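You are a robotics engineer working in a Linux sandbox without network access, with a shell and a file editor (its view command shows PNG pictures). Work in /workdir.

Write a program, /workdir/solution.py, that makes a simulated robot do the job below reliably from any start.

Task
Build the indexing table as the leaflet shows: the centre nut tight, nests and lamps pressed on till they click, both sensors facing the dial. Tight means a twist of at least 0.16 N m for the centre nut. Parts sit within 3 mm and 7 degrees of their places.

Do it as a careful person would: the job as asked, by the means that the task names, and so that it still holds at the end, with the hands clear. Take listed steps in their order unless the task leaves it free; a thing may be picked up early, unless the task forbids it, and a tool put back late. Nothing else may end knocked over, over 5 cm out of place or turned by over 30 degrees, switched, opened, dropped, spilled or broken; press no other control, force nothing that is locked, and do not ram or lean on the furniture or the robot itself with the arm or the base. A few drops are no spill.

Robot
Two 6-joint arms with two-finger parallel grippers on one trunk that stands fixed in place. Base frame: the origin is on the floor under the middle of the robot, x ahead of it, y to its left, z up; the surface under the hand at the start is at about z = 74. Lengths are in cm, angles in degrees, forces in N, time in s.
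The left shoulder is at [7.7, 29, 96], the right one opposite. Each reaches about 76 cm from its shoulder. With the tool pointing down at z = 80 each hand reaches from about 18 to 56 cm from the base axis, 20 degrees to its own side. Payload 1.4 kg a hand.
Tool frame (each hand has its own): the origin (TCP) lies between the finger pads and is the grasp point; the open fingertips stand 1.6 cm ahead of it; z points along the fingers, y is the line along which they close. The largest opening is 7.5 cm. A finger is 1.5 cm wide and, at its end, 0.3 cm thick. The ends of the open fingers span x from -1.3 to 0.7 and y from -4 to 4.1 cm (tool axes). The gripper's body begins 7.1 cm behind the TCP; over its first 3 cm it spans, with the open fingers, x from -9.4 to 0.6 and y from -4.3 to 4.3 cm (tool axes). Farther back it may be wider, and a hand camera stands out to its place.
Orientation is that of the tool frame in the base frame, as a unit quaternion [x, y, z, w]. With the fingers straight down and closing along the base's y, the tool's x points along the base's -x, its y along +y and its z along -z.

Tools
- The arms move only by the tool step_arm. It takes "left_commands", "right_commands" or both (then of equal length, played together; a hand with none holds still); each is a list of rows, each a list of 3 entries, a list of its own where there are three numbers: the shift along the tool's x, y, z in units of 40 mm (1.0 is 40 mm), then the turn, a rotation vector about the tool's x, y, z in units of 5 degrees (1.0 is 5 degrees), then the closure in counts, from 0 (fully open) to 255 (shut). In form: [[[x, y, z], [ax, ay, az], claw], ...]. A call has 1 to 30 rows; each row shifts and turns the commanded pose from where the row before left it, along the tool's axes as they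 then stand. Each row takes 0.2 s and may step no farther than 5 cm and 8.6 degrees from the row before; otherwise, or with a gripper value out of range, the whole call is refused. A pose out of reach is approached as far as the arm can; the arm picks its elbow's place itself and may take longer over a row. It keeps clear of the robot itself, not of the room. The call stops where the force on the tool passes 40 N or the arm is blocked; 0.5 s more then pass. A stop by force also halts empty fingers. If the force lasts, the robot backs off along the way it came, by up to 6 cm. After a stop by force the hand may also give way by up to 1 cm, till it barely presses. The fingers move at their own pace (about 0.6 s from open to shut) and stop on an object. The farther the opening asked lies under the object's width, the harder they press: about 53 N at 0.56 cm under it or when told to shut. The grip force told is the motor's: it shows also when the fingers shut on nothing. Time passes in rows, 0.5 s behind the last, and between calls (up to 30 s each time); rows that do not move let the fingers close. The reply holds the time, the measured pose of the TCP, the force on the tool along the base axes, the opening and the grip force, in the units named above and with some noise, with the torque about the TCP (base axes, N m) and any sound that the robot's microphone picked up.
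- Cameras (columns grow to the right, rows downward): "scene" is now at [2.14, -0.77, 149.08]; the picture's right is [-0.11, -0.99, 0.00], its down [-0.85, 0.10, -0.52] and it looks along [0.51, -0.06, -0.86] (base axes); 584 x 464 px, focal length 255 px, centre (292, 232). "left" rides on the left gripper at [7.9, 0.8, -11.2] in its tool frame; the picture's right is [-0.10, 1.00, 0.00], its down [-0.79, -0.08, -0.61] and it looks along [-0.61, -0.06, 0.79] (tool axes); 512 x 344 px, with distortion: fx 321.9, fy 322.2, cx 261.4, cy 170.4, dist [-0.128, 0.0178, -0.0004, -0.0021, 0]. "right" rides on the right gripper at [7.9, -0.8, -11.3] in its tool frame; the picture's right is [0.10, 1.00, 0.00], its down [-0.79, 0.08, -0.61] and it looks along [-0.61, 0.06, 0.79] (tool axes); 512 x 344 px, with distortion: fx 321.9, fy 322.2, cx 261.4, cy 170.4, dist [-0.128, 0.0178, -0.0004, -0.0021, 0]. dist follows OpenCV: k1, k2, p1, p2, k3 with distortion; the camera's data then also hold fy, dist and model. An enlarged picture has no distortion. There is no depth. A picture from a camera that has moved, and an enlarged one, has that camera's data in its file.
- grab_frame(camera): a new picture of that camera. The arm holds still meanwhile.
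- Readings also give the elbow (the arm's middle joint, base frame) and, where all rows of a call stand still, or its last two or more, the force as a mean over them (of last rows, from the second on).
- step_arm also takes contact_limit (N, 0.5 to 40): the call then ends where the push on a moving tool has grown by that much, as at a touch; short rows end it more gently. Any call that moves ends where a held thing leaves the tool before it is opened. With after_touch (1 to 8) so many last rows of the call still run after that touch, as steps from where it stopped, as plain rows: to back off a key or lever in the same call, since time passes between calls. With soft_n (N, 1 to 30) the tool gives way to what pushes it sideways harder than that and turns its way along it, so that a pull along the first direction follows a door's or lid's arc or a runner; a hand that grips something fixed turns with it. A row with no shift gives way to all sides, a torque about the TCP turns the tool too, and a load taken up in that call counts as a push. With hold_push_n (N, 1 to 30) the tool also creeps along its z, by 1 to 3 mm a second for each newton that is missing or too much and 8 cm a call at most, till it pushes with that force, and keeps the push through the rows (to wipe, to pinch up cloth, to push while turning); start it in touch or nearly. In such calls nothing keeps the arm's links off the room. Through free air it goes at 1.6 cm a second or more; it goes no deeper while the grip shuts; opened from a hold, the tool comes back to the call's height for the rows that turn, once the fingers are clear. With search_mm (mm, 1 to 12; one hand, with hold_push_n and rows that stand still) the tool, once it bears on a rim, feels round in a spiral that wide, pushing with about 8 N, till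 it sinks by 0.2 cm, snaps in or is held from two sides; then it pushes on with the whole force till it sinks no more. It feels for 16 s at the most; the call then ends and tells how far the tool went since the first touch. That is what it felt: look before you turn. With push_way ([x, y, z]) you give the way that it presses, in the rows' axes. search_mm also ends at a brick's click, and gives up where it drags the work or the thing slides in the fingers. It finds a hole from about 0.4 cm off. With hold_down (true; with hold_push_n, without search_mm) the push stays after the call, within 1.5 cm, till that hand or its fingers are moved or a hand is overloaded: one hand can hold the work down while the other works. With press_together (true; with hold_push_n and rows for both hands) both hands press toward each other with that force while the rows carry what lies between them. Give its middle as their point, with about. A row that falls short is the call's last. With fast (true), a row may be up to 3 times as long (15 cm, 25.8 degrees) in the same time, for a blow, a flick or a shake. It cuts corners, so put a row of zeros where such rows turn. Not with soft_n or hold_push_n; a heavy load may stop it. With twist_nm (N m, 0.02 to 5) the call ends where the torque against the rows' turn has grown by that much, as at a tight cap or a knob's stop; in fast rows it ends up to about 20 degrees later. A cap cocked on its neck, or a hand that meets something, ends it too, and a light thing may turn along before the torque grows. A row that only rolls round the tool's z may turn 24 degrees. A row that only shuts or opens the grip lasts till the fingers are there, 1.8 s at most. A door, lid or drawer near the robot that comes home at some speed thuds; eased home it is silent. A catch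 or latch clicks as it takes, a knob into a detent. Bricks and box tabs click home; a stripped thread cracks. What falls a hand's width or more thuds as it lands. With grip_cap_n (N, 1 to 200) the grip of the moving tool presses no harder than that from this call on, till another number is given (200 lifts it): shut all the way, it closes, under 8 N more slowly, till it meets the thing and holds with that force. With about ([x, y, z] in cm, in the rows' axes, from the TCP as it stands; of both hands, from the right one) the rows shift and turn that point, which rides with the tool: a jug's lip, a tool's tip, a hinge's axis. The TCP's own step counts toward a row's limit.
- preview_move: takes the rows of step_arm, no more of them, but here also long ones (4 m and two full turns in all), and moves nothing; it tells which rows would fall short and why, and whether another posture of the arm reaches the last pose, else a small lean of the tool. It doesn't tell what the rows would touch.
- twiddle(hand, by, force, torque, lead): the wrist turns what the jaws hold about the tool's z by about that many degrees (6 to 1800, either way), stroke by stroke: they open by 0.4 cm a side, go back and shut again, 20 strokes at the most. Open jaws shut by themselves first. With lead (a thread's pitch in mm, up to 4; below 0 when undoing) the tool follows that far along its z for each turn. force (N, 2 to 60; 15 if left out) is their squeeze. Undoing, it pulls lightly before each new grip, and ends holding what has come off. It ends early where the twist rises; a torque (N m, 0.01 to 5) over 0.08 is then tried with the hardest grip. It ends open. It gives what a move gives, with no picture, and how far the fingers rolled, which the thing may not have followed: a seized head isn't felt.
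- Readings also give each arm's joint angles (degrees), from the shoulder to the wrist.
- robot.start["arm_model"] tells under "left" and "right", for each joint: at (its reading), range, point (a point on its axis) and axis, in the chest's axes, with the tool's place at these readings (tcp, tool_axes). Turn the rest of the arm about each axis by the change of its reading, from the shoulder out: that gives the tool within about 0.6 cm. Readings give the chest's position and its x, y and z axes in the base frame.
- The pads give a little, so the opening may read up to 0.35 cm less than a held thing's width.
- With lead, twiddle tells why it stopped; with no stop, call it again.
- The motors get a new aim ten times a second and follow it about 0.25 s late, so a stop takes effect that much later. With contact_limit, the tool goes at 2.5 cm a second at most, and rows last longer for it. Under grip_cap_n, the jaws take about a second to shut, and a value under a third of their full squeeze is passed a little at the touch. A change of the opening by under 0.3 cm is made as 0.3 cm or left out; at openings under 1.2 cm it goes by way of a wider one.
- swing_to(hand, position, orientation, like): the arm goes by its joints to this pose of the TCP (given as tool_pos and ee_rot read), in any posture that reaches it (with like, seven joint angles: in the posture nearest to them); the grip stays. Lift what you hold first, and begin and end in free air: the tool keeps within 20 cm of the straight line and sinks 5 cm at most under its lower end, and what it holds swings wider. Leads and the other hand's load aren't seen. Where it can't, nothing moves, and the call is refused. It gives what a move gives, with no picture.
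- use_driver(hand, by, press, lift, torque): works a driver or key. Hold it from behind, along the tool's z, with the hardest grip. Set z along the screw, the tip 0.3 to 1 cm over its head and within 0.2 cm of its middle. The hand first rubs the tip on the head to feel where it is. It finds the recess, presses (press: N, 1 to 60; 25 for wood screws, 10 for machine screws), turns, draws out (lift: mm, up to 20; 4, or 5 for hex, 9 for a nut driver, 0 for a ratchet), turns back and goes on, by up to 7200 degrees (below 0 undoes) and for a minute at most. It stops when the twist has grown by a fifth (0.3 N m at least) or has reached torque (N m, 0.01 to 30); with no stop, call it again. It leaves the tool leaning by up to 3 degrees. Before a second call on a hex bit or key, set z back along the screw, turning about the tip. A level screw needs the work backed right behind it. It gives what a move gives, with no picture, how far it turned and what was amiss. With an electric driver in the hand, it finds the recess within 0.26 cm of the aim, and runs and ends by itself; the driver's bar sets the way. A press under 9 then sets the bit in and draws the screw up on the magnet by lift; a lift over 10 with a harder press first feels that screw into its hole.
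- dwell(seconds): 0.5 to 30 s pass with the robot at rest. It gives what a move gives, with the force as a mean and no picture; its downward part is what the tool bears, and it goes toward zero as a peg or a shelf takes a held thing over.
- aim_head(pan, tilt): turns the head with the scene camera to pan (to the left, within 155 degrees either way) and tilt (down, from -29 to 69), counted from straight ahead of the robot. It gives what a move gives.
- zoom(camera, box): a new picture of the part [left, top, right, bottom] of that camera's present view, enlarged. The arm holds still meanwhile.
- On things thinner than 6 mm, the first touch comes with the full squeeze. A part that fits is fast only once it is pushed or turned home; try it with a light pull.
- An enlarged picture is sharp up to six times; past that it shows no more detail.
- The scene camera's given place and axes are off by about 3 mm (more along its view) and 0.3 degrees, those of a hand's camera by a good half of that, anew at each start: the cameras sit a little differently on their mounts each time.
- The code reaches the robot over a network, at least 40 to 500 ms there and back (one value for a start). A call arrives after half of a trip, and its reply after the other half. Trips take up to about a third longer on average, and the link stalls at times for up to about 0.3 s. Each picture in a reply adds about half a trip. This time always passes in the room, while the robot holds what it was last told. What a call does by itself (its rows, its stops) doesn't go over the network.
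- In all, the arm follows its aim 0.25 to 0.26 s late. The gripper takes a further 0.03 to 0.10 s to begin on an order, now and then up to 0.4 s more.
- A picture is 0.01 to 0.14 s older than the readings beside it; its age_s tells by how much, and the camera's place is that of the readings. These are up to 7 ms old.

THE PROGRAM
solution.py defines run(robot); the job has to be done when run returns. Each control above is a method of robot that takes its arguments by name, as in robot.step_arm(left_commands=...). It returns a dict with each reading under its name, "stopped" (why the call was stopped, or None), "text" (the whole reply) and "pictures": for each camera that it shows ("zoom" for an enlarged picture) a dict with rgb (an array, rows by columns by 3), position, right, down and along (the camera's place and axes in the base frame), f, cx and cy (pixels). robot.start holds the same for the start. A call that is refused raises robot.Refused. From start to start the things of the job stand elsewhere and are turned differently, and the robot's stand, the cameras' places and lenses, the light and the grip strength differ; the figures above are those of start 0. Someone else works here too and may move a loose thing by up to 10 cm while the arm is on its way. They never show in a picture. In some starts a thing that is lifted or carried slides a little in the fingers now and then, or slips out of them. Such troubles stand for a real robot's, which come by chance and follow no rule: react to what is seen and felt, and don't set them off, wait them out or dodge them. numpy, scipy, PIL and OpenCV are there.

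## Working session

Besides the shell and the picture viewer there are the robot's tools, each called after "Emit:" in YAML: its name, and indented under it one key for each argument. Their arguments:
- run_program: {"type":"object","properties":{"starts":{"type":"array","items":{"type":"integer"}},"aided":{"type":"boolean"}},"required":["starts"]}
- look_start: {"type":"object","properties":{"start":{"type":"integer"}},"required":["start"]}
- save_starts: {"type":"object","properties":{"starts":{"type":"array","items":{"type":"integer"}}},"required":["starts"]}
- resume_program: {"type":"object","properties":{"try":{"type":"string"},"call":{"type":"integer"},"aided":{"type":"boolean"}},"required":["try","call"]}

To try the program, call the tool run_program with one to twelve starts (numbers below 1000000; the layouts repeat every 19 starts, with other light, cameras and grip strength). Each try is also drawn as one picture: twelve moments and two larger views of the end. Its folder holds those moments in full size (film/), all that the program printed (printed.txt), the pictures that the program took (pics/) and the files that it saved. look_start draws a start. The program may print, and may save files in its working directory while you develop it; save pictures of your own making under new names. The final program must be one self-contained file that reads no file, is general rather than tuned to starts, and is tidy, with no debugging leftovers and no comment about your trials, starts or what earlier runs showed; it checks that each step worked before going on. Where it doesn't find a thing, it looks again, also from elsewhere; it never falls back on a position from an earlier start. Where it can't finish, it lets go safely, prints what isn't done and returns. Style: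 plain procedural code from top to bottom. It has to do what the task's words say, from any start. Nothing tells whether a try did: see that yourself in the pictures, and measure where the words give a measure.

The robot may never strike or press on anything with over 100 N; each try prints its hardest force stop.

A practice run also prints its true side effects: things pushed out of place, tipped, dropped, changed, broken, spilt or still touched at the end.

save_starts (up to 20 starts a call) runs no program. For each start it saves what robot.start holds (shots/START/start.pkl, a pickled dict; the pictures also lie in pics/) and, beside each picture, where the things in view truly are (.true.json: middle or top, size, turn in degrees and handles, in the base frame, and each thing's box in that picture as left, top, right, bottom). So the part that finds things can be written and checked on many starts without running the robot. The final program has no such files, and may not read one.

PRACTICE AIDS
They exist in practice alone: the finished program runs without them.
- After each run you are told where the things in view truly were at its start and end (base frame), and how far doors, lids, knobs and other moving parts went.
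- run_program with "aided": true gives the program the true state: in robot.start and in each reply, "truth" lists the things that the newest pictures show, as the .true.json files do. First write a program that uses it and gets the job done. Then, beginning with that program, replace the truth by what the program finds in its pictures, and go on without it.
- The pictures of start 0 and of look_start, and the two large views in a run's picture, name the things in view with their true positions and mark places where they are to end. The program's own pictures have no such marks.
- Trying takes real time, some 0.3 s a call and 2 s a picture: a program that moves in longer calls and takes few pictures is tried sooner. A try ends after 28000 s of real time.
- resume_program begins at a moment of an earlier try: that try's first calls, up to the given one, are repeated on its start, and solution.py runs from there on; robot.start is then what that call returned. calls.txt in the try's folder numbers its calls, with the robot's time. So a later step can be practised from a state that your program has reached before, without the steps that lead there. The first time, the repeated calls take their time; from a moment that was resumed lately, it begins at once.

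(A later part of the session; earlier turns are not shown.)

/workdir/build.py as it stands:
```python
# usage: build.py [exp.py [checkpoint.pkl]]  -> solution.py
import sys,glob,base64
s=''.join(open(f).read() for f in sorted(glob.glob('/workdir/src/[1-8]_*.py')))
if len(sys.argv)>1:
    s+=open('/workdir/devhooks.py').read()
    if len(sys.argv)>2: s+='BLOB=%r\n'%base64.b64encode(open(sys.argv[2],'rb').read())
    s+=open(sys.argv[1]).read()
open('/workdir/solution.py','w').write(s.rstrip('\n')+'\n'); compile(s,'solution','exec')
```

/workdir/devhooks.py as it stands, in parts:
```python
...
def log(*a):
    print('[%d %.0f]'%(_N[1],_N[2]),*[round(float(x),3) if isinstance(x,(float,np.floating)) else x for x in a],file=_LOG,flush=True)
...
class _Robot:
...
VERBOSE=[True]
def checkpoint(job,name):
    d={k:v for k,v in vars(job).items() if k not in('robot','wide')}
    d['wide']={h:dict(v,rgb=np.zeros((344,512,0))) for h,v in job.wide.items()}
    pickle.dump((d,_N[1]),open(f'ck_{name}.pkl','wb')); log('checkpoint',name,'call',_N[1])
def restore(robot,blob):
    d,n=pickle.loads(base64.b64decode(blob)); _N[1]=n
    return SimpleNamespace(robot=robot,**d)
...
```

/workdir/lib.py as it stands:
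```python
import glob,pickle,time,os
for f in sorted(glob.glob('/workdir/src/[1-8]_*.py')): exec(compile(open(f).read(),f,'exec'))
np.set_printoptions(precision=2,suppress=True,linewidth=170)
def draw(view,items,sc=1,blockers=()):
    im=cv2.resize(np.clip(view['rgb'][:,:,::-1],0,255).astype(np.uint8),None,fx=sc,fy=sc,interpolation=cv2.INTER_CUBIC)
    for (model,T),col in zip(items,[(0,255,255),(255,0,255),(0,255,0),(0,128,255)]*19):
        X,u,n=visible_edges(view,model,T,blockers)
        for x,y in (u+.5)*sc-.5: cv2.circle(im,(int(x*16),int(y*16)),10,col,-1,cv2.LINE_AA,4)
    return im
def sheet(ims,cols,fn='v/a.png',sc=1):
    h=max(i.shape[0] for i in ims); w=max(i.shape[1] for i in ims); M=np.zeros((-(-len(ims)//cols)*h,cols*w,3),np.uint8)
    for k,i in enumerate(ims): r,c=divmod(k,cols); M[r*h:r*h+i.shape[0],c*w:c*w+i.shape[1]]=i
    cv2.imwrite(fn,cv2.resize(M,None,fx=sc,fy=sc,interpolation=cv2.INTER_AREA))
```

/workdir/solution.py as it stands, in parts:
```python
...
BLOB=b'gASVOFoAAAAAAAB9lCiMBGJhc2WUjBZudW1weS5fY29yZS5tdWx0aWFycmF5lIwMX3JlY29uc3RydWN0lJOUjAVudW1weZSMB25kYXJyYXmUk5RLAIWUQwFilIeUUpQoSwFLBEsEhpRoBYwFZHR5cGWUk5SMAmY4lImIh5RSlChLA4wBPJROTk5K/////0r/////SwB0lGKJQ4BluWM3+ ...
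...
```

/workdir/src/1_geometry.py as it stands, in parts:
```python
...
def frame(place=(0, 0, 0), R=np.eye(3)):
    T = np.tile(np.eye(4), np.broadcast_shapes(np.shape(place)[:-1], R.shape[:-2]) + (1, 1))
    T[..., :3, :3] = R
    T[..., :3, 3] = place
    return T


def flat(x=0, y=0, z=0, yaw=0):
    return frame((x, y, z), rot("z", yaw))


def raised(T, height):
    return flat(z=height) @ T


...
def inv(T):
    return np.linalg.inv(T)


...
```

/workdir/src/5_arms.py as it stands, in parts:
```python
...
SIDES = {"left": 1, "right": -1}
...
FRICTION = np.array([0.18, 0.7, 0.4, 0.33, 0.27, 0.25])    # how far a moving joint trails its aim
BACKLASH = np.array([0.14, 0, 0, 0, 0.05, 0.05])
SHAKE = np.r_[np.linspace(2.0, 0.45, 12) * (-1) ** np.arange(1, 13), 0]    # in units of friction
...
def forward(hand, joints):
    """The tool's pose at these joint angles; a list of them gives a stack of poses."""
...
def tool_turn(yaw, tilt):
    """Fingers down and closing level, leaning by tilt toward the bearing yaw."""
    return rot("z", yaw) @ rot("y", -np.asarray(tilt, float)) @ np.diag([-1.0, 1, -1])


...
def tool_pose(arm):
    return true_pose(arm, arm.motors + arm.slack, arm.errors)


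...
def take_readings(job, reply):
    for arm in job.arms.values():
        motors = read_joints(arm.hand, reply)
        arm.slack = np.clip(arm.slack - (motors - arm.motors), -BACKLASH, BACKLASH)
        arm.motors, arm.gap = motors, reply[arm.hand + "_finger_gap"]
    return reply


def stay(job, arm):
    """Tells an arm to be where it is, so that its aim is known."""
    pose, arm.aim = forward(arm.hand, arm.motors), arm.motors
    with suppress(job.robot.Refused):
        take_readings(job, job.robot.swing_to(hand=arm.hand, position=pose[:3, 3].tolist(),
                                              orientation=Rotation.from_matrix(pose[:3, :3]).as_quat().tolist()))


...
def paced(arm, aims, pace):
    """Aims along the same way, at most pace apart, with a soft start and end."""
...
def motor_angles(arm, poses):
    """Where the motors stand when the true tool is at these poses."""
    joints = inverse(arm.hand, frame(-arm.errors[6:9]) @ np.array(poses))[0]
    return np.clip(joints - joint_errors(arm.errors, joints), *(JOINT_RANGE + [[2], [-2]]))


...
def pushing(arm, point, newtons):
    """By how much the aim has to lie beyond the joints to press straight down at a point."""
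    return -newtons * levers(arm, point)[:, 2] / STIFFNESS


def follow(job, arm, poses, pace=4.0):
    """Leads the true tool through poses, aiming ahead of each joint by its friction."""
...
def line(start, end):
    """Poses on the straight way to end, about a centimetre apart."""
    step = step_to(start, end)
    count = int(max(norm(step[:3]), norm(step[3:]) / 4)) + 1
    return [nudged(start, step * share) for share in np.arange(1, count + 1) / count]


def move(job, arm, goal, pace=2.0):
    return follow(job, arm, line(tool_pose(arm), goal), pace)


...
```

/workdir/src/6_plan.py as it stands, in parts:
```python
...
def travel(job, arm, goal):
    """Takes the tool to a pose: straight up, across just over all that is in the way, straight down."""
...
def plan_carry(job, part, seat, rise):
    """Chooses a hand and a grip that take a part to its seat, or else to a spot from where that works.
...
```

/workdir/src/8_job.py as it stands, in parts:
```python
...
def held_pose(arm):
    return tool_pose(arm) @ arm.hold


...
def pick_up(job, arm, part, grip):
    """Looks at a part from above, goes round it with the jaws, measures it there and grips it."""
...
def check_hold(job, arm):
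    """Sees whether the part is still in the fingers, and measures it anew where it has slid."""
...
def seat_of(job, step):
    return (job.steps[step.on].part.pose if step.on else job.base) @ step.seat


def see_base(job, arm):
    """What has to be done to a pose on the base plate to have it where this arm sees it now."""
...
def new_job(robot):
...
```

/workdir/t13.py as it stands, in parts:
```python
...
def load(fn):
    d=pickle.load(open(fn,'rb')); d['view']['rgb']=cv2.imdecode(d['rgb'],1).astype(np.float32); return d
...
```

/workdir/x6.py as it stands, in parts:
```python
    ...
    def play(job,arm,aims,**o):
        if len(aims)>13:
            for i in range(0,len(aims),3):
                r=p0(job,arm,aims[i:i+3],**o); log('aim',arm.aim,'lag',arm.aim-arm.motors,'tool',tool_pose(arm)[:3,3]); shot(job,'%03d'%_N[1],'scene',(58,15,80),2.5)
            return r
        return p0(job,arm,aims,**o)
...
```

View /workdir/v/a.png

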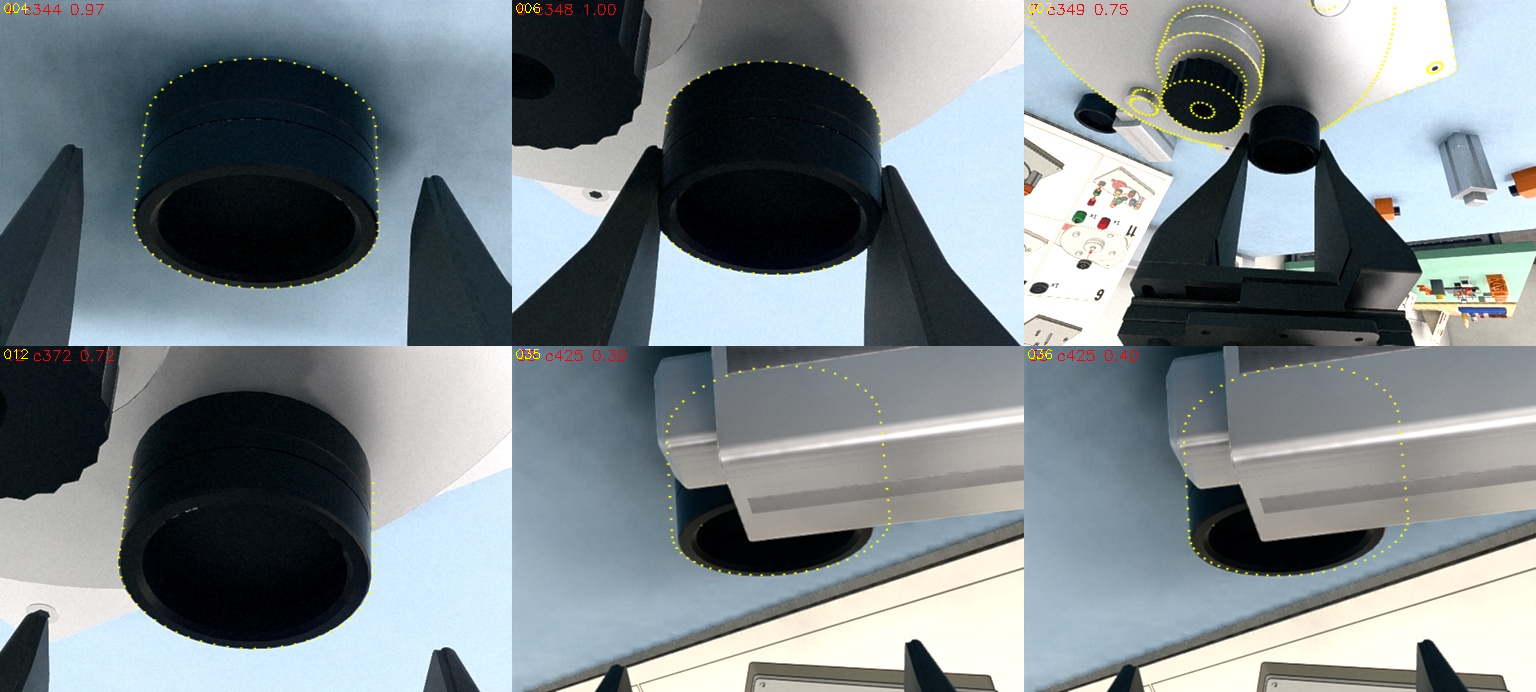

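```bash
cd /workdir
cat > x10.py <<'EOF'

def run(robot):
    robot=_Robot(robot); VERBOSE[0]=False
    job=new_job(robot); rng=np.random.default_rng(1); D=[]
    F=(FRICTION+BACKLASH)*[1,1,1,-1,1,1]
    alt=lambda a: np.r_[a*(-1)**np.arange(1,len(a)+1),0]
    pats={'A':alt(np.linspace(2.0,0.45,12)),'B':alt(np.linspace(1.7,0.7,8)),'C':np.repeat(alt(np.linspace(1.5,0.6,7)),2)[:-1],'D':alt(np.linspace(2.2,0.8,16))}
    for hand,arm in job.arms.items():
        s=SIDES[hand]
        for r,tilt,b in ((32,0,0),(42,10,-30),(50,25,20),(56,35,0),(63,50,0)):
            T=frame((6+r,34*s,88),tool_turn(b*s,tilt)); move(job,arm,raised(T,1),3)
            g=motor_angles(arm,[T])[0]
            for rep in range(3):
                for name,p in pats.items():
                    off=rng.choice([-1,1],6)*(FRICTION+BACKLASH)*1.0
                    aims=np.vstack([[g+2.5*off]*2,g+p[:,None]*F])
                    play(job,arm,aims); D.append((hand,r,tilt,name,g,arm.motors-g,off))
        follow(job,arm,line(tool_pose(arm),frame((25,45*s,100),tool_turn(0,0))))
    pickle.dump(D,open('D.pkl','wb'))
EOF
python3 build.py x10.py
```

```text
(no output)
```

Emit:
run_program:
  starts: [0,7,12]

```text
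start 0: the program ran to its end; ended at 475 s after 135 calls; force stops 0; side effects: none; picture: runs/023_start0/film.png
truly, at the start (base frame, cm): short bush middle [31.6, -18.4, 74.6], turned 41.0 degrees; tall bush middle [51.5, 18.7, 74.9], turned -76.0 degrees; drive crank middle [32.2, -30.2, 75.4], turned 146.0 degrees; star wheel middle [39.4, 37.1, 75.8], turned 179.0 degrees; dial plate middle [69.6, 38.9, 75.1], turned -157.0 degrees; red workpiece middle [48.1, -42.7, 75.2], turned -153.0 degrees; yellow workpiece middle [30.9, -9.7, 75.2], turned 45.0 degrees; green workpiece middle [34.9, -50.9, 75.2], turned 61.0 degrees; blue workpiece middle [67.4, -32.7, 75.2], turned -131.0 degrees; sensor post middle [37.6, 27.2, 77.6], turned 137.0 degrees; light sensor middle [48.7, 39.6, 75.4], turned -104.0 degrees; sensor post middle [61.8, 13.7, 77.6], turned -41.0 degrees; light sensor middle [31.7, 38.9, 75.4], turned 109.0 degrees; centre nut middle [31.3, 3.8, 74.8], turned 169.0 degrees; dial nest middle [45.3, -32.2, 74.9], turned 119.0 degrees; dial nest middle [45.7, -21.7, 74.9], turned 49.0 degrees
truly, at the end (base frame, cm): short bush middle [31.6, -18.4, 74.6], turned 41.0 degrees; tall bush middle [51.5, 18.7, 74.9], turned -76.0 degrees; drive crank middle [32.2, -30.2, 75.4], turned 146.0 degrees; star wheel middle [39.4, 37.1, 75.8], turned 179.0 degrees; dial plate middle [69.6, 38.9, 75.1], turned -157.0 degrees; red workpiece middle [48.1, -42.7, 75.2], turned -153.0 degrees; yellow workpiece middle [30.9, -9.7, 75.2], turned 45.0 degrees; green workpiece middle [34.9, -50.9, 75.2], turned 61.0 degrees; blue workpiece middle [67.4, -32.7, 75.2], turned -131.0 degrees; sensor post middle [37.6, 27.2, 77.6],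 turned 137.0 degrees; light sensor middle [48.7, 39.6, 75.4], turned -104.0 degrees; sensor post middle [61.8, 13.7, 77.6], turned -41.0 degrees; light sensor middle [31.7, 38.9, 75.4], turned 109.0 degrees; centre nut middle [31.3, 3.8, 74.8], turned 169.0 degrees; dial nest middle [45.3, -32.2, 74.9], turned 119.0 degrees; dial nest middle [45.7, -21.7, 74.9], turned 49.0 degrees

start 7: the program ran to its end; ended at 483 s after 135 calls; force stops 0; side effects: none; picture: runs/023_start7/film.png
truly, at the start (base frame, cm): short bush middle [62.8, -21.2, 74.6], turned -5.0 degrees; tall bush middle [48.5, 46.2, 74.9], turned 120.0 degrees; drive crank middle [34.7, -27.3, 75.4], turned -38.0 degrees; star wheel middle [60.8, 18.5, 75.8], turned -140.0 degrees; dial plate middle [64.8, 36.7, 75.1], turned -30.0 degrees; red workpiece middle [55.5, -45.6, 75.2], turned -148.0 degrees; yellow workpiece middle [32.0, -41.0, 75.2], turned 109.0 degrees; green workpiece middle [38.3, -46.6, 75.2], turned 141.0 degrees; blue workpiece middle [60.2, -35.9, 75.2], turned -28.0 degrees; sensor post middle [36.9, 30.2, 77.6], turned 13.0 degrees; light sensor middle [34.3, 41.1, 75.4], turned 116.0 degrees; sensor post middle [45.6, 17.2, 77.6], turned 44.0 degrees; light sensor middle [48.3, 32.2, 75.4], turned 170.0 degrees; centre nut middle [39.2, 49.4, 74.8], turned 14.0 degrees; dial nest middle [54.7, -20.3, 74.9], turned 168.0 degrees; dial nest middle [47.6, -48.0, 74.9], turned -164.0 degrees
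truly, at the end (base frame, cm): short bush middle [62.8, -21.2, 74.6], turned -5.0 degrees; tall bush middle [48.5, 46.2, 74.9], turned 120.0 degrees; drive crank middle [34.7, -27.3, 75.4], turned -38.0 degrees; star wheel middle [60.8, 18.5, 75.8], turned -140.0 degrees; dial plate middle [64.8, 36.7, 75.1], turned -30.0 degrees; red workpiece middle [55.5, -45.6, 75.2], turned -148.0 degrees; yellow workpiece middle [32.0, -41.0, 75.2], turned 109.0 degrees; green workpiece middle [38.3, -46.6, 75.2], turned 141.0 degrees; blue workpiece middle [60.2, -35.9, 75.2], turned -28.0 degrees; sensor post middle [36.9, 30.2, 77.6], turned 13.0 degrees; light sensor middle [34.3, 41.1, 75.4], turned 116.0 degrees; sensor post middle [45.6, 17.2, 77.6], turned 44.0 degrees; light sensor middle [48.3, 32.2, 75.4], turned 170.0 degrees; centre nut middle [39.2, 49.4, 74.8], turned 14.0 degrees; dial nest middle [54.7, -20.3, 74.9], turned 168.0 degrees; dial nest middle [47.6, -48.0, 74.9], turned -164.0 degrees

start 12: the program ran to its end; ended at 491 s after 135 calls; force stops 0; side effects: none; picture: runs/023_start12/film.png
truly, at the start (base frame, cm): short bush middle [52.4, -29.2, 74.6], turned -20.0 degrees; tall bush middle [48.5, 40.7, 74.9], turned 51.0 degrees; drive crank middle [51.5, -48.7, 75.4], turned 150.0 degrees; star wheel middle [69.4, 44.6, 75.8], turned -176.0 degrees; dial plate middle [54.0, 23.5, 75.1], turned -158.0 degrees; red workpiece middle [30.6, -26.8, 75.2], turned 171.0 degrees; yellow workpiece middle [31.0, -13.9, 75.2], turned -132.0 degrees; green workpiece middle [69.9, -25.3, 75.2], turned -64.0 degrees; blue workpiece middle [67.7, -37.0, 75.2], turned 21.0 degrees; sensor post middle [37.7, 24.8, 77.6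], turned -41.0 degrees; light sensor middle [70.6, 30.4, 75.4], turned 138.0 degrees; sensor post middle [42.7, 38.9, 77.6], turned 84.0 degrees; light sensor middle [47.8, 48.8, 75.4], turned -20.0 degrees; centre nut middle [33.2, 12.5, 74.8], turned 32.0 degrees; dial nest middle [44.7, -23.8, 74.9], turned 64.0 degrees; dial nest middle [33.2, -45.6, 74.9], turned 116.0 degrees
truly, at the end (base frame, cm): short bush middle [52.4, -29.2, 74.6], turned -20.0 degrees; tall bush middle [48.5, 40.7, 74.9], turned 51.0 degrees; drive crank middle [51.5, -48.7, 75.4], turned 150.0 degrees; star wheel middle [69.4, 44.6, 75.8], turned -176.0 degrees; dial plate middle [54.0, 23.5, 75.1], turned -158.0 degrees; red workpiece middle [30.6, -26.8, 75.2], turned 171.0 degrees; yellow workpiece middle [31.0, -13.9, 75.2], turned -132.0 degrees; green workpiece middle [69.9, -25.3, 75.2], turned -64.0 degrees; blue workpiece middle [67.7, -37.0, 75.2], turned 21.0 degrees; sensor post middle [37.7, 24.8, 77.6], turned -41.0 degrees; light sensor middle [70.6, 30.4, 75.4], turned 138.0 degrees; sensor post middle [42.7, 38.9, 77.6], turned 84.0 degrees; light sensor middle [47.8, 48.8, 75.4], turned -20.0 degrees; centre nut middle [33.2, 12.5, 74.8], turned 32.0 degrees; dial nest middle [44.7, -23.8, 74.9], turned 64.0 degrees; dial nest middle [33.2, -45.6, 74.9], turned 116.0 degrees
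```

```bash
cd /workdir && cat > t16.py <<'EOF'
from lib import *
for s in (0,7,12):
    D=pickle.load(open(f'runs/023_start{s}/D.pkl','rb'))
    for hand in SIDES:
        for r in (32,42,50,56,63):
            E=np.array([d[5] for d in D if d[0]==hand and d[1]==r]); print(s,hand[0],r,'mean',E.mean(0),'sd',E.std(0))
for name in 'ABCD':
    X=[];C=[];Q=[]
    for s in (0,7,12):
        D=pickle.load(open(f'runs/023_start{s}/D.pkl','rb'))
        for d in D:
            if d[3]==name:
                X.append(forward(d[0],d[4]+d[5])[:3,3]-forward(d[0],d[4])[:3,3]); C.append(d[5]*np.sign(d[6])); Q.append(d[5])
    X=np.array(X); print(name,'xyz mean',X.mean(0),'sd',X.std(0),'joint mean',np.mean(Q,0),'sd',np.std(Q,0),'memory',np.mean(C,0))
EOF
python3 t16.py
```

```text
0 l 32 mean [ 0.    0.01  0.16  0.05 -0.04  0.05] sd [0.1  0.15 0.16 0.17 0.1  0.16]
0 l 42 mean [-0.04 -0.07  0.25  0.06 -0.13  0.08] sd [0.09 0.17 0.17 0.18 0.08 0.09]
0 l 50 mean [-0.02  0.09  0.09  0.19 -0.12  0.08] sd [0.06 0.12 0.26 0.19 0.08 0.11]
0 l 56 mean [-0.   -0.02  0.13  0.19 -0.12  0.07] sd [0.11 0.19 0.3  0.17 0.08 0.11]
0 l 63 mean [-0.06 -0.24  0.42 -0.03 -0.15  0.09] sd [0.11 0.3  0.49 0.32 0.18 0.12]
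0 r 32 mean [-0.08  0.14 -0.04  0.08 -0.   -0.01] sd [0.08 0.13 0.18 0.16 0.06 0.15]
0 r 42 mean [-0.16  0.04  0.21 -0.04  0.   -0.01] sd [0.07 0.13 0.19 0.16 0.08 0.1 ]
0 r 50 mean [-0.18 -0.09  0.45 -0.17 -0.01 -0.01] sd [0.09 0.22 0.24 0.11 0.1  0.1 ]
0 r 56 mean [-0.19 -0.1   0.47 -0.23  0.    0.01] sd [0.06 0.23 0.34 0.27 0.16 0.1 ]
0 r 63 mean [-0.21 -0.43  1.12 -0.66 -0.19 -0.09] sd [0.06 0.19 0.24 0.17 0.15 0.11]
7 l 32 mean [ 0.06  0.02  0.2  -0.02 -0.01  0.11] sd [0.08 0.13 0.19 0.16 0.08 0.14]
7 l 42 mean [ 0.05 -0.04  0.12  0.08 -0.06  0.13] sd [0.09 0.09 0.25 0.18 0.07 0.08]
7 l 50 mean [-0.04 -0.    0.23  0.06 -0.08  0.15] sd [0.06 0.1  0.18 0.11 0.05 0.06]
7 l 56 mean [ 0.06  0.   -0.11  0.33 -0.1   0.11] sd [0.08 0.14 0.18 0.15 0.11 0.09]
7 l 63 mean [ 0.05 -0.28  0.56 -0.18  0.02  0.08] sd [0.05 0.32 0.47 0.29 0.1  0.12]
7 r 32 mean [-0.04  0.17 -0.02  0.08  0.01  0.05] sd [0.06 0.11 0.21 0.16 0.07 0.11]
7 r 42 mean [-0.18  0.03  0.16  0.03  0.04  0.01] sd [0.08 0.13 0.24 0.12 0.1  0.12]
7 r 50 mean [-0.23 -0.07  0.33 -0.08 -0.04  0.03] sd [0.05 0.13 0.24 0.1  0.08 0.07]
7 r 56 mean [-0.23 -0.11  0.45 -0.22 -0.08 -0.11] sd [0.05 0.21 0.13 0.12 0.13 0.09]
7 r 63 mean [-0.26 -0.41  0.84 -0.34  0.   -0.04] sd [0.08 0.26 0.21 0.18 0.12 0.08]
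12 l 32 mean [ 0.03 -0.05  0.25  0.01 -0.06  0.13] sd [0.07 0.11 0.07 0.07 0.06 0.09]
12 l 42 mean [ 0.04 -0.1   0.25  0.04 -0.12  0.05] sd [0.08 0.16 0.12 0.06 0.08 0.06]
12 l 50 mean [-0.04 -0.09  0.15  0.13 -0.12  0.14] sd [0.07 0.18 0.19 0.16 0.08 0.1 ]
12 l 56 mean [ 0.04 -0.09  0.03  0.17 -0.09  0.09] sd [0.07 0.19 0.24 0.2  0.08 0.1 ]
12 l 63 mean [ 0.03 -0.31  0.49 -0.08 -0.09  0.13] sd [0.08 0.3  0.39 0.31 0.15 0.08]
12 r 32 mean [-0.09  0.14  0.1   0.02  0.01  0.01] sd [0.07 0.11 0.09 0.1  0.04 0.08]
12 r 42 mean [-0.19  0.01  0.27 -0.1  -0.   -0.12] sd [0.09 0.09 0.16 0.11 0.05 0.12]
12 r 50 mean [-0.23 -0.14  0.35 -0.1  -0.06 -0.12] sd [0.04 0.15 0.16 0.17 0.12 0.08]
12 r 56 mean [-0.23 -0.13  0.53 -0.29 -0.01 -0.15] sd [0.06 0.12 0.14 0.12 0.13 0.09]
12 r 63 mean [-0.26 -0.46  1.07 -0.64 -0.1  -0.02] sd [0.07 0.16 0.18 0.22 0.14 0.07]
A xyz mean [-0.11 -0.06 -0.07] sd [0.08 0.11 0.13] joint mean [-0.09 -0.08  0.3  -0.08 -0.06  0.02] sd [0.12 0.21 0.35 0.28 0.11 0.12] memory [ 0.02  0.05 -0.05  0.04 -0.02  0.03]
B xyz mean [-0.15 -0.06 -0.09] sd [0.1  0.12 0.14] joint mean [-0.08 -0.09  0.33 -0.01 -0.04  0.04] sd [0.13 0.22 0.38 0.25 0.12 0.15] memory [ 0.01  0.06 -0.06  0.   -0.01  0.  ]
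C xyz mean [-0.11 -0.07 -0.07] sd [0.08 0.13 0.2 ] joint mean [-0.09 -0.09  0.31 -0.09 -0.07  0.03] sd [0.15 0.31 0.37 0.3  0.13 0.13] memory [0.04 0.16 0.02 0.04 0.01 0.03]
D xyz mean [-0.13 -0.06 -0.07] sd [0.09 0.12 0.16] joint mean [-0.09 -0.09  0.32 -0.04 -0.05  0.04] sd [0.14 0.21 0.4  0.29 0.11 0.13] memory [-0.02  0.03 -0.03  0.08  0.01  0.02]
```

```bash
cd /workdir && cat > t17.py <<'EOF'
from lib import *
R=[]
for s in (0,7,12):
    D=pickle.load(open(f'runs/023_start{s}/D.pkl','rb'))
    R.append([np.r_[(E:=forward(d[0],d[4]+d[5])@inv(forward(d[0],d[4])),forward(d[0],d[4]+d[5])[:3,3]-forward(d[0],d[4])[:3,3])[1],np.degrees(Rotation.from_matrix(E[:3,:3]).as_rotvec())] for d in D])
R=np.array(R)
M=R.mean(0)
for i in range(0,120,4): print(i,D[i][0][0],D[i][1],M[i:i+4].mean(0))
for k,name in enumerate('ABCD'):
    X=R[:,k::4].reshape(3,10,3,6); print(name,'sd within pose',np.sqrt(X.var(2,ddof=1).mean((0,1))))
EOF
python3 t17.py; head -c 1500 runs/023_start0/calls.txt; ls runs/023_start0
```

```text
0 l 32 [-0.12  0.   -0.1  -0.03  0.26 -0.02]
4 l 32 [-0.13 -0.   -0.05  0.03  0.22 -0.08]
8 l 32 [-0.11  0.06 -0.03  0.05  0.15 -0.09]
12 l 42 [-0.13  0.04 -0.01  0.07  0.16 -0.08]
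16 l 42 [-0.1   0.07 -0.04  0.13  0.19 -0.02]
20 l 42 [-0.14  0.   -0.06  0.1   0.24 -0.08]
24 l 50 [-0.13 -0.01 -0.09  0.13  0.29 -0.15]
28 l 50 [-0.16 -0.   -0.16  0.12  0.37 -0.09]
32 l 50 [-0.11  0.02 -0.04  0.14  0.27 -0.07]
36 l 56 [-0.14  0.03 -0.03  0.15  0.28  0.01]
40 l 56 [-0.05  0.08  0.08  0.1   0.08  0.03]
44 l 56 [-0.1   0.08 -0.09  0.11  0.29  0.02]
48 l 63 [-0.1   0.03 -0.1   0.1   0.25 -0.05]
52 l 63 [-0.13  0.07 -0.04  0.13  0.12  0.01]
56 l 63 [-0.18 -0.01  0.08  0.13 -0.03  0.03]
60 r 32 [-0.08 -0.03 -0.08  0.02  0.21 -0.05]
64 r 32 [-0.04 -0.04 -0.07 -0.01  0.2  -0.11]
68 r 32 [-0.05 -0.04 -0.09  0.04  0.25 -0.1 ]
72 r 42 [-0.06 -0.08 -0.1   0.01  0.2  -0.09]
76 r 42 [-0.14 -0.14 -0.12  0.01  0.21 -0.17]
80 r 42 [-0.13 -0.17 -0.1  -0.02  0.19 -0.16]
84 r 50 [-0.15 -0.17 -0.09  0.04  0.16 -0.21]
88 r 50 [-0.13 -0.16 -0.09  0.05  0.15 -0.12]
92 r 50 [-0.13 -0.17 -0.15  0.    0.18 -0.17]
96 r 56 [-0.1  -0.2  -0.17  0.02  0.16 -0.11]
100 r 56 [-0.12 -0.2  -0.19 -0.02  0.13 -0.18]
104 r 56 [-0.14 -0.21 -0.07 -0.05  0.06 -0.12]
108 r 63 [-0.19 -0.22 -0.13 -0.03  0.06 -0.18]
112 r 63 [-0.21 -0.23 -0.1   0.03  0.02 -0.16]
116 r 63 [-0.2  -0.25 -0.06  0.08 -0.02 -0.08]
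A sd within pose [0.07 0.06 0.11 0.08 0.17 0.12]
B sd within pose [0.09 0.06 0.14 0.09 0.19 0.12]
C sd within pose [0.07 0.07 0.19 0.1  0.25 0.12]
D sd within pose [0.09 0.06 0.15 0.08 0.2  0.12]
1 1.2 s aim_head
2 2.0 s swing_to
3 2.8 s swing_to
4 5.4 s step_arm
5 9.0 s step_arm
6 11.8 s step_arm
7 15.9 s step_arm
8 20.3 s step_arm
9 23.9 s step_arm
10 26.7 s step_arm
11 30.7 s step_arm
12 35.1 s step_arm
13 38.8 s step_arm
14 41.6 s step_arm
15 45.6 s step_arm
16 50.0 s step_arm
17 51.8 s step_arm
18 55.4 s step_arm
19 58.2 s step_arm
20 62.3 s step_arm
21 66.7 s step_arm
22 70.3 s step_arm
23 73.1 s step_arm
24 77.1 s step_arm
25 81.5 s step_arm
26 85.1 s step_arm
27 88.0 s step_arm
28 92.1 s step_arm
29 96.5 s step_arm
30 98.7 s step_arm
31 102.3 s step_arm
32 105.1 s step_arm
33 109.1 s step_arm
34 113.5 s step_arm
35 117.2 s step_arm
36 120.0 s step_arm
37 124.0 s step_arm
38 128.4 s step_arm
39 132.0 s step_arm
40 134.8 s step_arm
41 138.8 s step_arm
42 143.3 s step_arm
43 144.9 s step_arm
44 148.5 s step_arm
45 151.3 s step_arm
46 155.3 s step_arm
47 159.8 s step_arm
48 163.4 s step_arm
49 166.2 s step_arm
50 170.2 s step_arm
51 174.6 s step_arm
52 178.2 s step_arm
53 181.0 s step_arm
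54 185.2 s step_arm
55 189.6 s step_arm
56 191.0 s step_arm
57 194.6 s step_arm
58 197.4 s step_arm
59 201.4 s step_arm
60 205.9 s step_arm
61 209.5 s step_arm
62 212.3 s step_arm
63 216.4 s step_arm
64 220.8 s step_arm
65 224.4 s step_arm
66 227.2 s step_arm
67 231.3 s step_arm
68 235.7 s step_arm
69 238.9 s step_arm
70 241.2 s step_arm
71 244.8 s step_arm
72 247.6 s step_arm
73 251.6 s step_arm
74 256.0 s step_arm
75 259.6 s step_arm
76 262.4 s step_arm
77 266.5 s step_arm
78 2D.pkl
calls.txt
film
film.png
log.txt
pics
printed.txt
solution.py
```

```bash
cd /workdir && cat > x11.py <<'EOF'

FB=FRICTION+BACKLASH
def dither(job,arm,goal):
    g=motor_angles(arm,[goal])[0]+arm.droop
    r=play(job,arm,np.vstack([paced(arm,[g],2.0),g+SHAKE[:,None]*FB*[1,1,1,-1,1,1]])); arm.slack=np.zeros(6); return r
def run(robot):
    robot=_Robot(robot); job=restore(robot,BLOB); VERBOSE[0]=False
    step=job.steps['nest for blue']
    plan=min((p for p in (plan_carry(job,part,seat_of(job,step),step.rise) for part in job.parts if part.kind=='nest') if p),key=lambda p:p.cost)
    arm=job.arms[plan.hand]; pick_up(job,arm,plan.part,plan.grip); turn=plan.turn; arm.droop=np.zeros(6)
    travel(job,arm,raised(seat_of(job,step)@turn,2.1)@inv(arm.hold)); stay(job,arm)
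    dither(job,arm,raised(seat_of(job,step)@turn,1.4)@inv(arm.hold)); check_hold(job,arm)
    seat=see_base(job,arm)@seat_of(job,step)@turn
    for i in range(3):
        dither(job,arm,raised(seat,1.2)@inv(arm.hold)); arm.droop=arm.droop+(arm.aim-arm.motors-arm.droop)/(i+1); log('droop',arm.droop)
    checkpoint(job,'hover')
    rel=lambda: np.r_[held_pose(arm)[:3,3]-seat[:3,3]]
    offs=[(0,0)]*3+[(r*np.cos(a),r*np.sin(a)) for r in(0.15,0.3) for a in np.radians([0,90,180,270])]
    for method in ('M1','M2','M3'):
        for off in offs:
            tgt=flat(*off)@seat
            dither(job,arm,raised(tgt,1.15)@inv(arm.hold)); h=rel()
            g0=arm.motors; g=motor_angles(arm,[raised(tgt,0.45)@inv(arm.hold)])[0]; push=pushing(arm,held_pose(arm)[:3,3],4)
            way=np.sign(g-g0)*FB*np.minimum(1,np.abs(g-g0)/0.15)
            aims=[g0+(g-g0)*s+way+arm.droop for s in(0.2,0.4,0.6,0.8,1)]+[g+arm.droop+push*s+way*(1-s) for s in(0.33,0.66,1)]
            r=play(job,arm,np.array(aims)); a=rel(); txt=''
            if method=='M2':
                k=np.arange(1,25); rad=0.25+0.6*k/24
                sp=[motor_angles(arm,[flat(r_*np.cos(t),r_*np.sin(t))@raised(tgt,0.45)@inv(arm.hold)])[0] for r_,t in zip(rad,k*np.pi/3)]+[g]*2
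                r=play(job,arm,np.array(sp)+arm.droop+push)
            if method=='M3' and a[2]>0.25:
                t0=_N[2]
                r=take_readings(job,job.robot.step_arm(right_commands=[[[0,0,0],[0,0,0],255]]*3,hold_push_n=8,search_mm=4,push_way=(-tool_pose(arm)[2,:3]).tolist()))
                txt='%.0fs '%(_N[2]-t0)+str(r['stopped'])+str(r.get('heard')); b=rel(); stay(job,arm)
            else: b=rel()
            log(method,np.array(off),'hover',h,'down',a,'then',b,'F',r['right_wrist_force'],txt)
            move(job,arm,raised(held_pose(arm),1.3-rel()[2])@inv(arm.hold))
        stay(job,arm); check_hold(job,arm)
EOF
python3 build.py x11.py runs/021_start0/ck_nest_for_blue.pkl
```

```text
(no output)
```

Emit:
resume_program:
  try: "021_start0"
  call: 338

```text
start 0: the program ran to its end; ended at 1091 s after 139 calls; force stops 0; side effects: index nest is still touched; picture: runs/024_start0/film.png
truly, at the start (base frame, cm): short bush middle [31.6, -18.4, 74.6], turned 41.0 degrees; tall bush middle [51.5, 18.7, 74.9], turned -76.0 degrees; drive crank middle [32.2, -30.2, 75.4], turned 146.0 degrees; star wheel middle [39.4, 37.1, 75.8], turned 179.0 degrees; dial plate middle [69.6, 38.9, 75.1], turned -157.0 degrees; red workpiece middle [48.1, -42.7, 75.2], turned -153.0 degrees; yellow workpiece middle [30.9, -9.7, 75.2], turned 45.0 degrees; green workpiece middle [34.9, -50.9, 75.2], turned 61.0 degrees; blue workpiece middle [67.4, -32.7, 75.2], turned -131.0 degrees; sensor post middle [37.6, 27.2, 77.6], turned 137.0 degrees; light sensor middle [48.7, 39.6, 75.4], turned -104.0 degrees; sensor post middle [61.8, 13.7, 77.6], turned -41.0 degrees; light sensor middle [31.7, 38.9, 75.4], turned 109.0 degrees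; centre nut middle [31.3, 3.8, 74.8], turned 169.0 degrees; dial nest middle [45.3, -32.2, 74.9], turned 119.0 degrees; dial nest middle [45.7, -21.7, 74.9], turned 49.0 degrees
truly, at the end (base frame, cm): drive crank middle [46.0, -6.0, 79.2], turned -90.0 degrees; dial plate middle [46.0, 2.0, 82.1], turned 178.0 degrees; red workpiece middle [48.1, -42.7, 75.2], turned -153.0 degrees; yellow workpiece middle [30.9, -9.7, 75.2], turned 45.0 degrees; green workpiece middle [34.9, -50.9, 75.2], turned 61.0 degrees; sensor post middle [37.6, 27.2, 77.6], turned 137.0 degrees; light sensor middle [48.7, 39.6, 75.4], turned -104.0 degrees; sensor post middle [63.6, 7.8, 75.4], turned 63.0 degrees; light sensor middle [31.7, 38.9, 75.4], turned 109.0 degrees; centre nut middle [46.0, 2.0, 84.1], turned 159.0 degrees; dial nest middle [46.1, 7.3, 83.5], turned 99.0 degrees; dial nest middle [65.6, 4.1, 74.9], turned -37.0 degrees; red signal lamp middle [65.3, -43.0, 75.9], turned 18.0 degrees; indexing table leaflet middle [83.2, -3.2, 87.3], turned -84.0 degrees
```

```bash
cd /workdir; grep -v "   fit\|  look\|checkpoint" runs/024_start0/log.txt | cut -c1-330
```

```text
[344 698]   grip miss [ 0.07 -0.05  0.11] droop [-0.05  0.06 -0.38  0.32  0.19  0.25]
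[349 708]   hold step [-0.    0.04 -0.   -0.    0.02  0.  ] 1.0
[349 708]   loose step [-0.    0.04 -0.   -0.02  0.06  0.  ] 1.0
[351 712] droop [-0.01 -0.03  0.11 -0.   -0.13 -0.05]
[352 716] droop [ 0.01  0.05 -0.04 -0.2  -0.08  0.03]
[353 720] droop [ 0.02 -0.02  0.14 -0.31 -0.1   0.05]
[355 726] M1 [0 0] hover [ 0.05 -0.01  1.2 ] down [-0.03 -0.1  -0.03] then [-0.03 -0.1  -0.03] F [1.0, 0.4, 1.1] 
[358 733] M1 [0 0] hover [0.01 0.01 1.3 ] down [-0.03 -0.04  0.21] then [-0.03 -0.04  0.21] F [-0.6, 0.1, 2.4] 
[361 740] M1 [0 0] hover [-0.05 -0.05  0.89] down [-0.12 -0.11 -0.06] then [-0.12 -0.11 -0.06] F [-2.2, -2.1, 1.4] 
[364 747] M1 [0.15 0.  ] hover [0.09 0.1  1.03] down [-0.14 -0.09 -0.02] then [-0.14 -0.09 -0.02] F [1.0, 1.1, 1.6] 
[367 754] M1 [0.   0.15] hover [-0.09  0.16  1.09] down [-0.23  0.02 -0.15] then [-0.23  0.02 -0.15] F [-0.1, 0.3, 2.7] 
[370 761] M1 [-0.15  0.  ] hover [-0.23 -0.07  1.11] down [-0.2  -0.05 -0.05] then [-0.2  -0.05 -0.05] F [-0.3, -1.1, 1.9] 
[373 768] M1 [-0.   -0.15] hover [-0.06 -0.05  0.98] down [-0.24 -0.05  0.33] then [-0.24 -0.05  0.33] F [-0.4, -0.7, 0.9] 
[376 775] M1 [0.3 0. ] hover [ 0.16 -0.1   0.71] down [ 0.25 -0.15  0.36] then [ 0.25 -0.15  0.36] F [-2.7, -1.6, 2.6] 
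[379 782] M1 [0.  0.3] hover [-0.14  0.34  1.28] down [-0.34  0.1  -0.1 ] then [-0.34  0.1  -0.1 ] F [0.3, 0.2, 0.8] 
[382 789] M1 [-0.3  0. ] hover [-0.49 -0.09  0.94] down [-0.39  0.05  0.3 ] then [-0.39  0.05  0.3 ] F [1.2, 0.1, 4.3] 
[385 796] M1 [-0.  -0.3] hover [-0.3  -0.42  1.08] down [-0.02 -0.19  0.44] then [-0.02 -0.19  0.44] F [2.4, 2.1, 4.1] 
[388 799]   hold step [ 0.    0.01  0.   -0.01  0.02 -0.  ] 1.0
[388 799]   loose step [ 0.    0.01  0.   -0.02  0.08  0.  ] 1.0
[391 810] M2 [0 0] hover [-0.11 -0.05  0.55] down [-0.1  -0.02  0.21] then [-0.15  0.04 -0.15] F [2.9, 1.8, 4.6] 
[395 823] M2 [0 0] hover [-0.21 -0.1   0.57] down [-0.19 -0.02 -0.08] then [-0.21  0.1  -0.17] F [0.4, 0.8, 3.3] 
[399 836] M2 [0 0] hover [-0.07  0.1   1.11] down [-0.2  -0.01 -0.1 ] then [-0.18  0.08 -0.14] F [2.3, 2.4, 3.5] 
[403 849] M2 [0.15 0.  ] hover [0.01 0.03 0.79] down [0.06 0.12 0.42] then [0.07 0.15 0.36] F [2.5, 1.2, 4.8] 
[407 862] M2 [0.   0.15] hover [-0.12  0.19  0.66] down [-0.23  0.08 -0.06] then [-0.17  0.09 -0.14] F [2.5, 2.5, 4.0] 
[411 875] M2 [-0.15  0.  ] hover [-0.38  0.05  0.66] down [-0.27  0.01 -0.08] then [-0.25  0.12 -0.12] F [1.2, 2.6, 4.6] 
[415 888] M2 [-0.   -0.15] hover [-0.22 -0.07  0.61] down [-0.2  -0.05 -0.07] then [-0.2   0.05 -0.14] F [3.0, 2.2, 4.8] 
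[419 901] M2 [0.3 0. ] hover [0.08 0.05 0.79] down [0.12 0.13 0.38] then [0.16 0.21 0.34] F [1.9, 1.3, 6.4] 
[423 914] M2 [0.  0.3] hover [-0.24  0.44  0.99] down [-0.18  0.5   0.36] then [-0.17  0.53  0.36] F [1.9, 1.0, 6.4] 
[427 927] M2 [-0.3  0. ] hover [-0.53  0.19  1.12] down [-0.49  0.22  0.38] then [-0.48  0.27  0.36] F [1.4, 0.9, 5.1] 
[431 940] M2 [-0.  -0.3] hover [-0.09 -0.17  0.86] down [ 0.01 -0.03  0.19] then [-0.09 -0.   -0.16] F [1.9, 2.3, 4.7] 
[434 942]   hold step [ 0.    0.   -0.01 -0.01  0.13 -0.  ] 1.0
[434 942]   loose step [-0.01 -0.    0.   -0.02  0.41  0.  ] 1.0
[436 948] M3 [0 0] hover [-0.07  0.06  0.85] down [-0.17 -0.03 -0.08] then [-0.17 -0.03 -0.08] F [-2.2, -1.5, 0.9] 
[439 955] M3 [0 0] hover [0.   0.14 1.01] down [-0.17 -0.04 -0.06] then [-0.17 -0.04 -0.06] F [-0.9, -0.3, 0.9] 
[442 962] M3 [0 0] hover [-0.08  0.14  1.07] down [-0.27  0.04 -0.09] then [-0.27  0.04 -0.09] F [-3.8, -2.7, 0.4] 
[445 969] M3 [0.15 0.  ] hover [-0.05 -0.    0.69] down [-0.15 -0.04 -0.09] then [-0.15 -0.04 -0.09] F [-0.8, -0.9, 1.2] 
[448 976] M3 [0.   0.15] hover [-0.07  0.27  0.95] down [-0.29  0.11 -0.08] then [-0.29  0.11 -0.08] F [1.4, 2.0, 2.8] 
[451 983] M3 [-0.15  0.  ] hover [-0.22 -0.02  0.5 ] down [-0.2  -0.02 -0.05] then [-0.2  -0.02 -0.05] F [-2.5, -1.7, 1.1] 
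[455 1008]    step_arm r 3 {'hold_push_n': 8, 'search_mm': 4, 'push_way': [0.4311975601930959, 0.0003749898518888429, 0.9022574596345172]} F [1.7, 0.4, 8.8] gap 3.64 53.7  {'the right tool went since the first touch': [0.01, 0.05, -0.02]}
[456 1009] M3 [-0.   -0.15] hover [ 0.05 -0.06  1.  ] down [ 0.04 -0.07  0.45] then [0.12 0.06 0.28] F [1.7, 0.4, 8.8] 17s NoneNone
[459 1016] M3 [0.3 0. ] hover [ 0.16 -0.08  0.74] down [ 0.11 -0.11 -0.13] then [ 0.11 -0.11 -0.13] F [-2.3, -2.8, 2.0] 
[463 1040]    step_arm r 3 {'hold_push_n': 8, 'search_mm': 4, 'push_way': [0.43293031883780253, -0.0006494868002176113, 0.9014271557912459]} F [2.0, 0.3, 9.6] gap 3.64 53.2  {'the right tool went since the first touch': [0.04, 0.05, -0.02]}
[464 1040] M3 [0.  0.3] hover [-0.02  0.39  1.18] down [0.   0.4  0.38] then [0.05 0.55 0.27] F [2.0, 0.3, 9.6] 17s NoneNone
[468 1064]    step_arm r 3 {'hold_push_n': 8, 'search_mm': 4, 'push_way': [0.431803130992999, 2.8719605624772605e-05, 0.901967879272775]} F [-1.0, -2.4, 7.8] gap 3.64 53.3  {'the right tool went since the first touch': [0.02, 0.05, -0.05]}
[469 1065] M3 [-0.3  0. ] hover [-0.33  0.06  1.  ] down [-0.3   0.06  0.36] then [-0.24  0.17  0.24] F [-1.0, -2.4, 7.8] 17s NoneNone
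[473 1088]    step_arm r 3 {'hold_push_n': 8, 'search_mm': 4, 'push_way': [0.43362114327892914, -0.0010262686913198266, 0.9010946958417011]} F [-0.6, 0.2, 0.5] gap 3.64 53.2 stopped in row 3 (right hand): it sank and bears again, or is held from two sides; the commanded pose is now the measured one {'the right tool went since th
[474 1089] M3 [-0.  -0.3] hover [ 0.18 -0.22  1.04] down [ 0.09 -0.24  0.37] then [ 0.49  0.06 -0.01] F [-0.6, 0.2, 0.5] 16s stopped in row 3 (right hand): it sank and bears again, or is held from two sides; the commanded pose is now the measured oneNone
[477 1091]   hold step [ 0.01  0.   -0.01 -0.01  0.23 -0.  ] 1.0
[477 1091]   loose step [-0.01 -0.    0.01 -0.02  0.87  0.  ] 1.0
```

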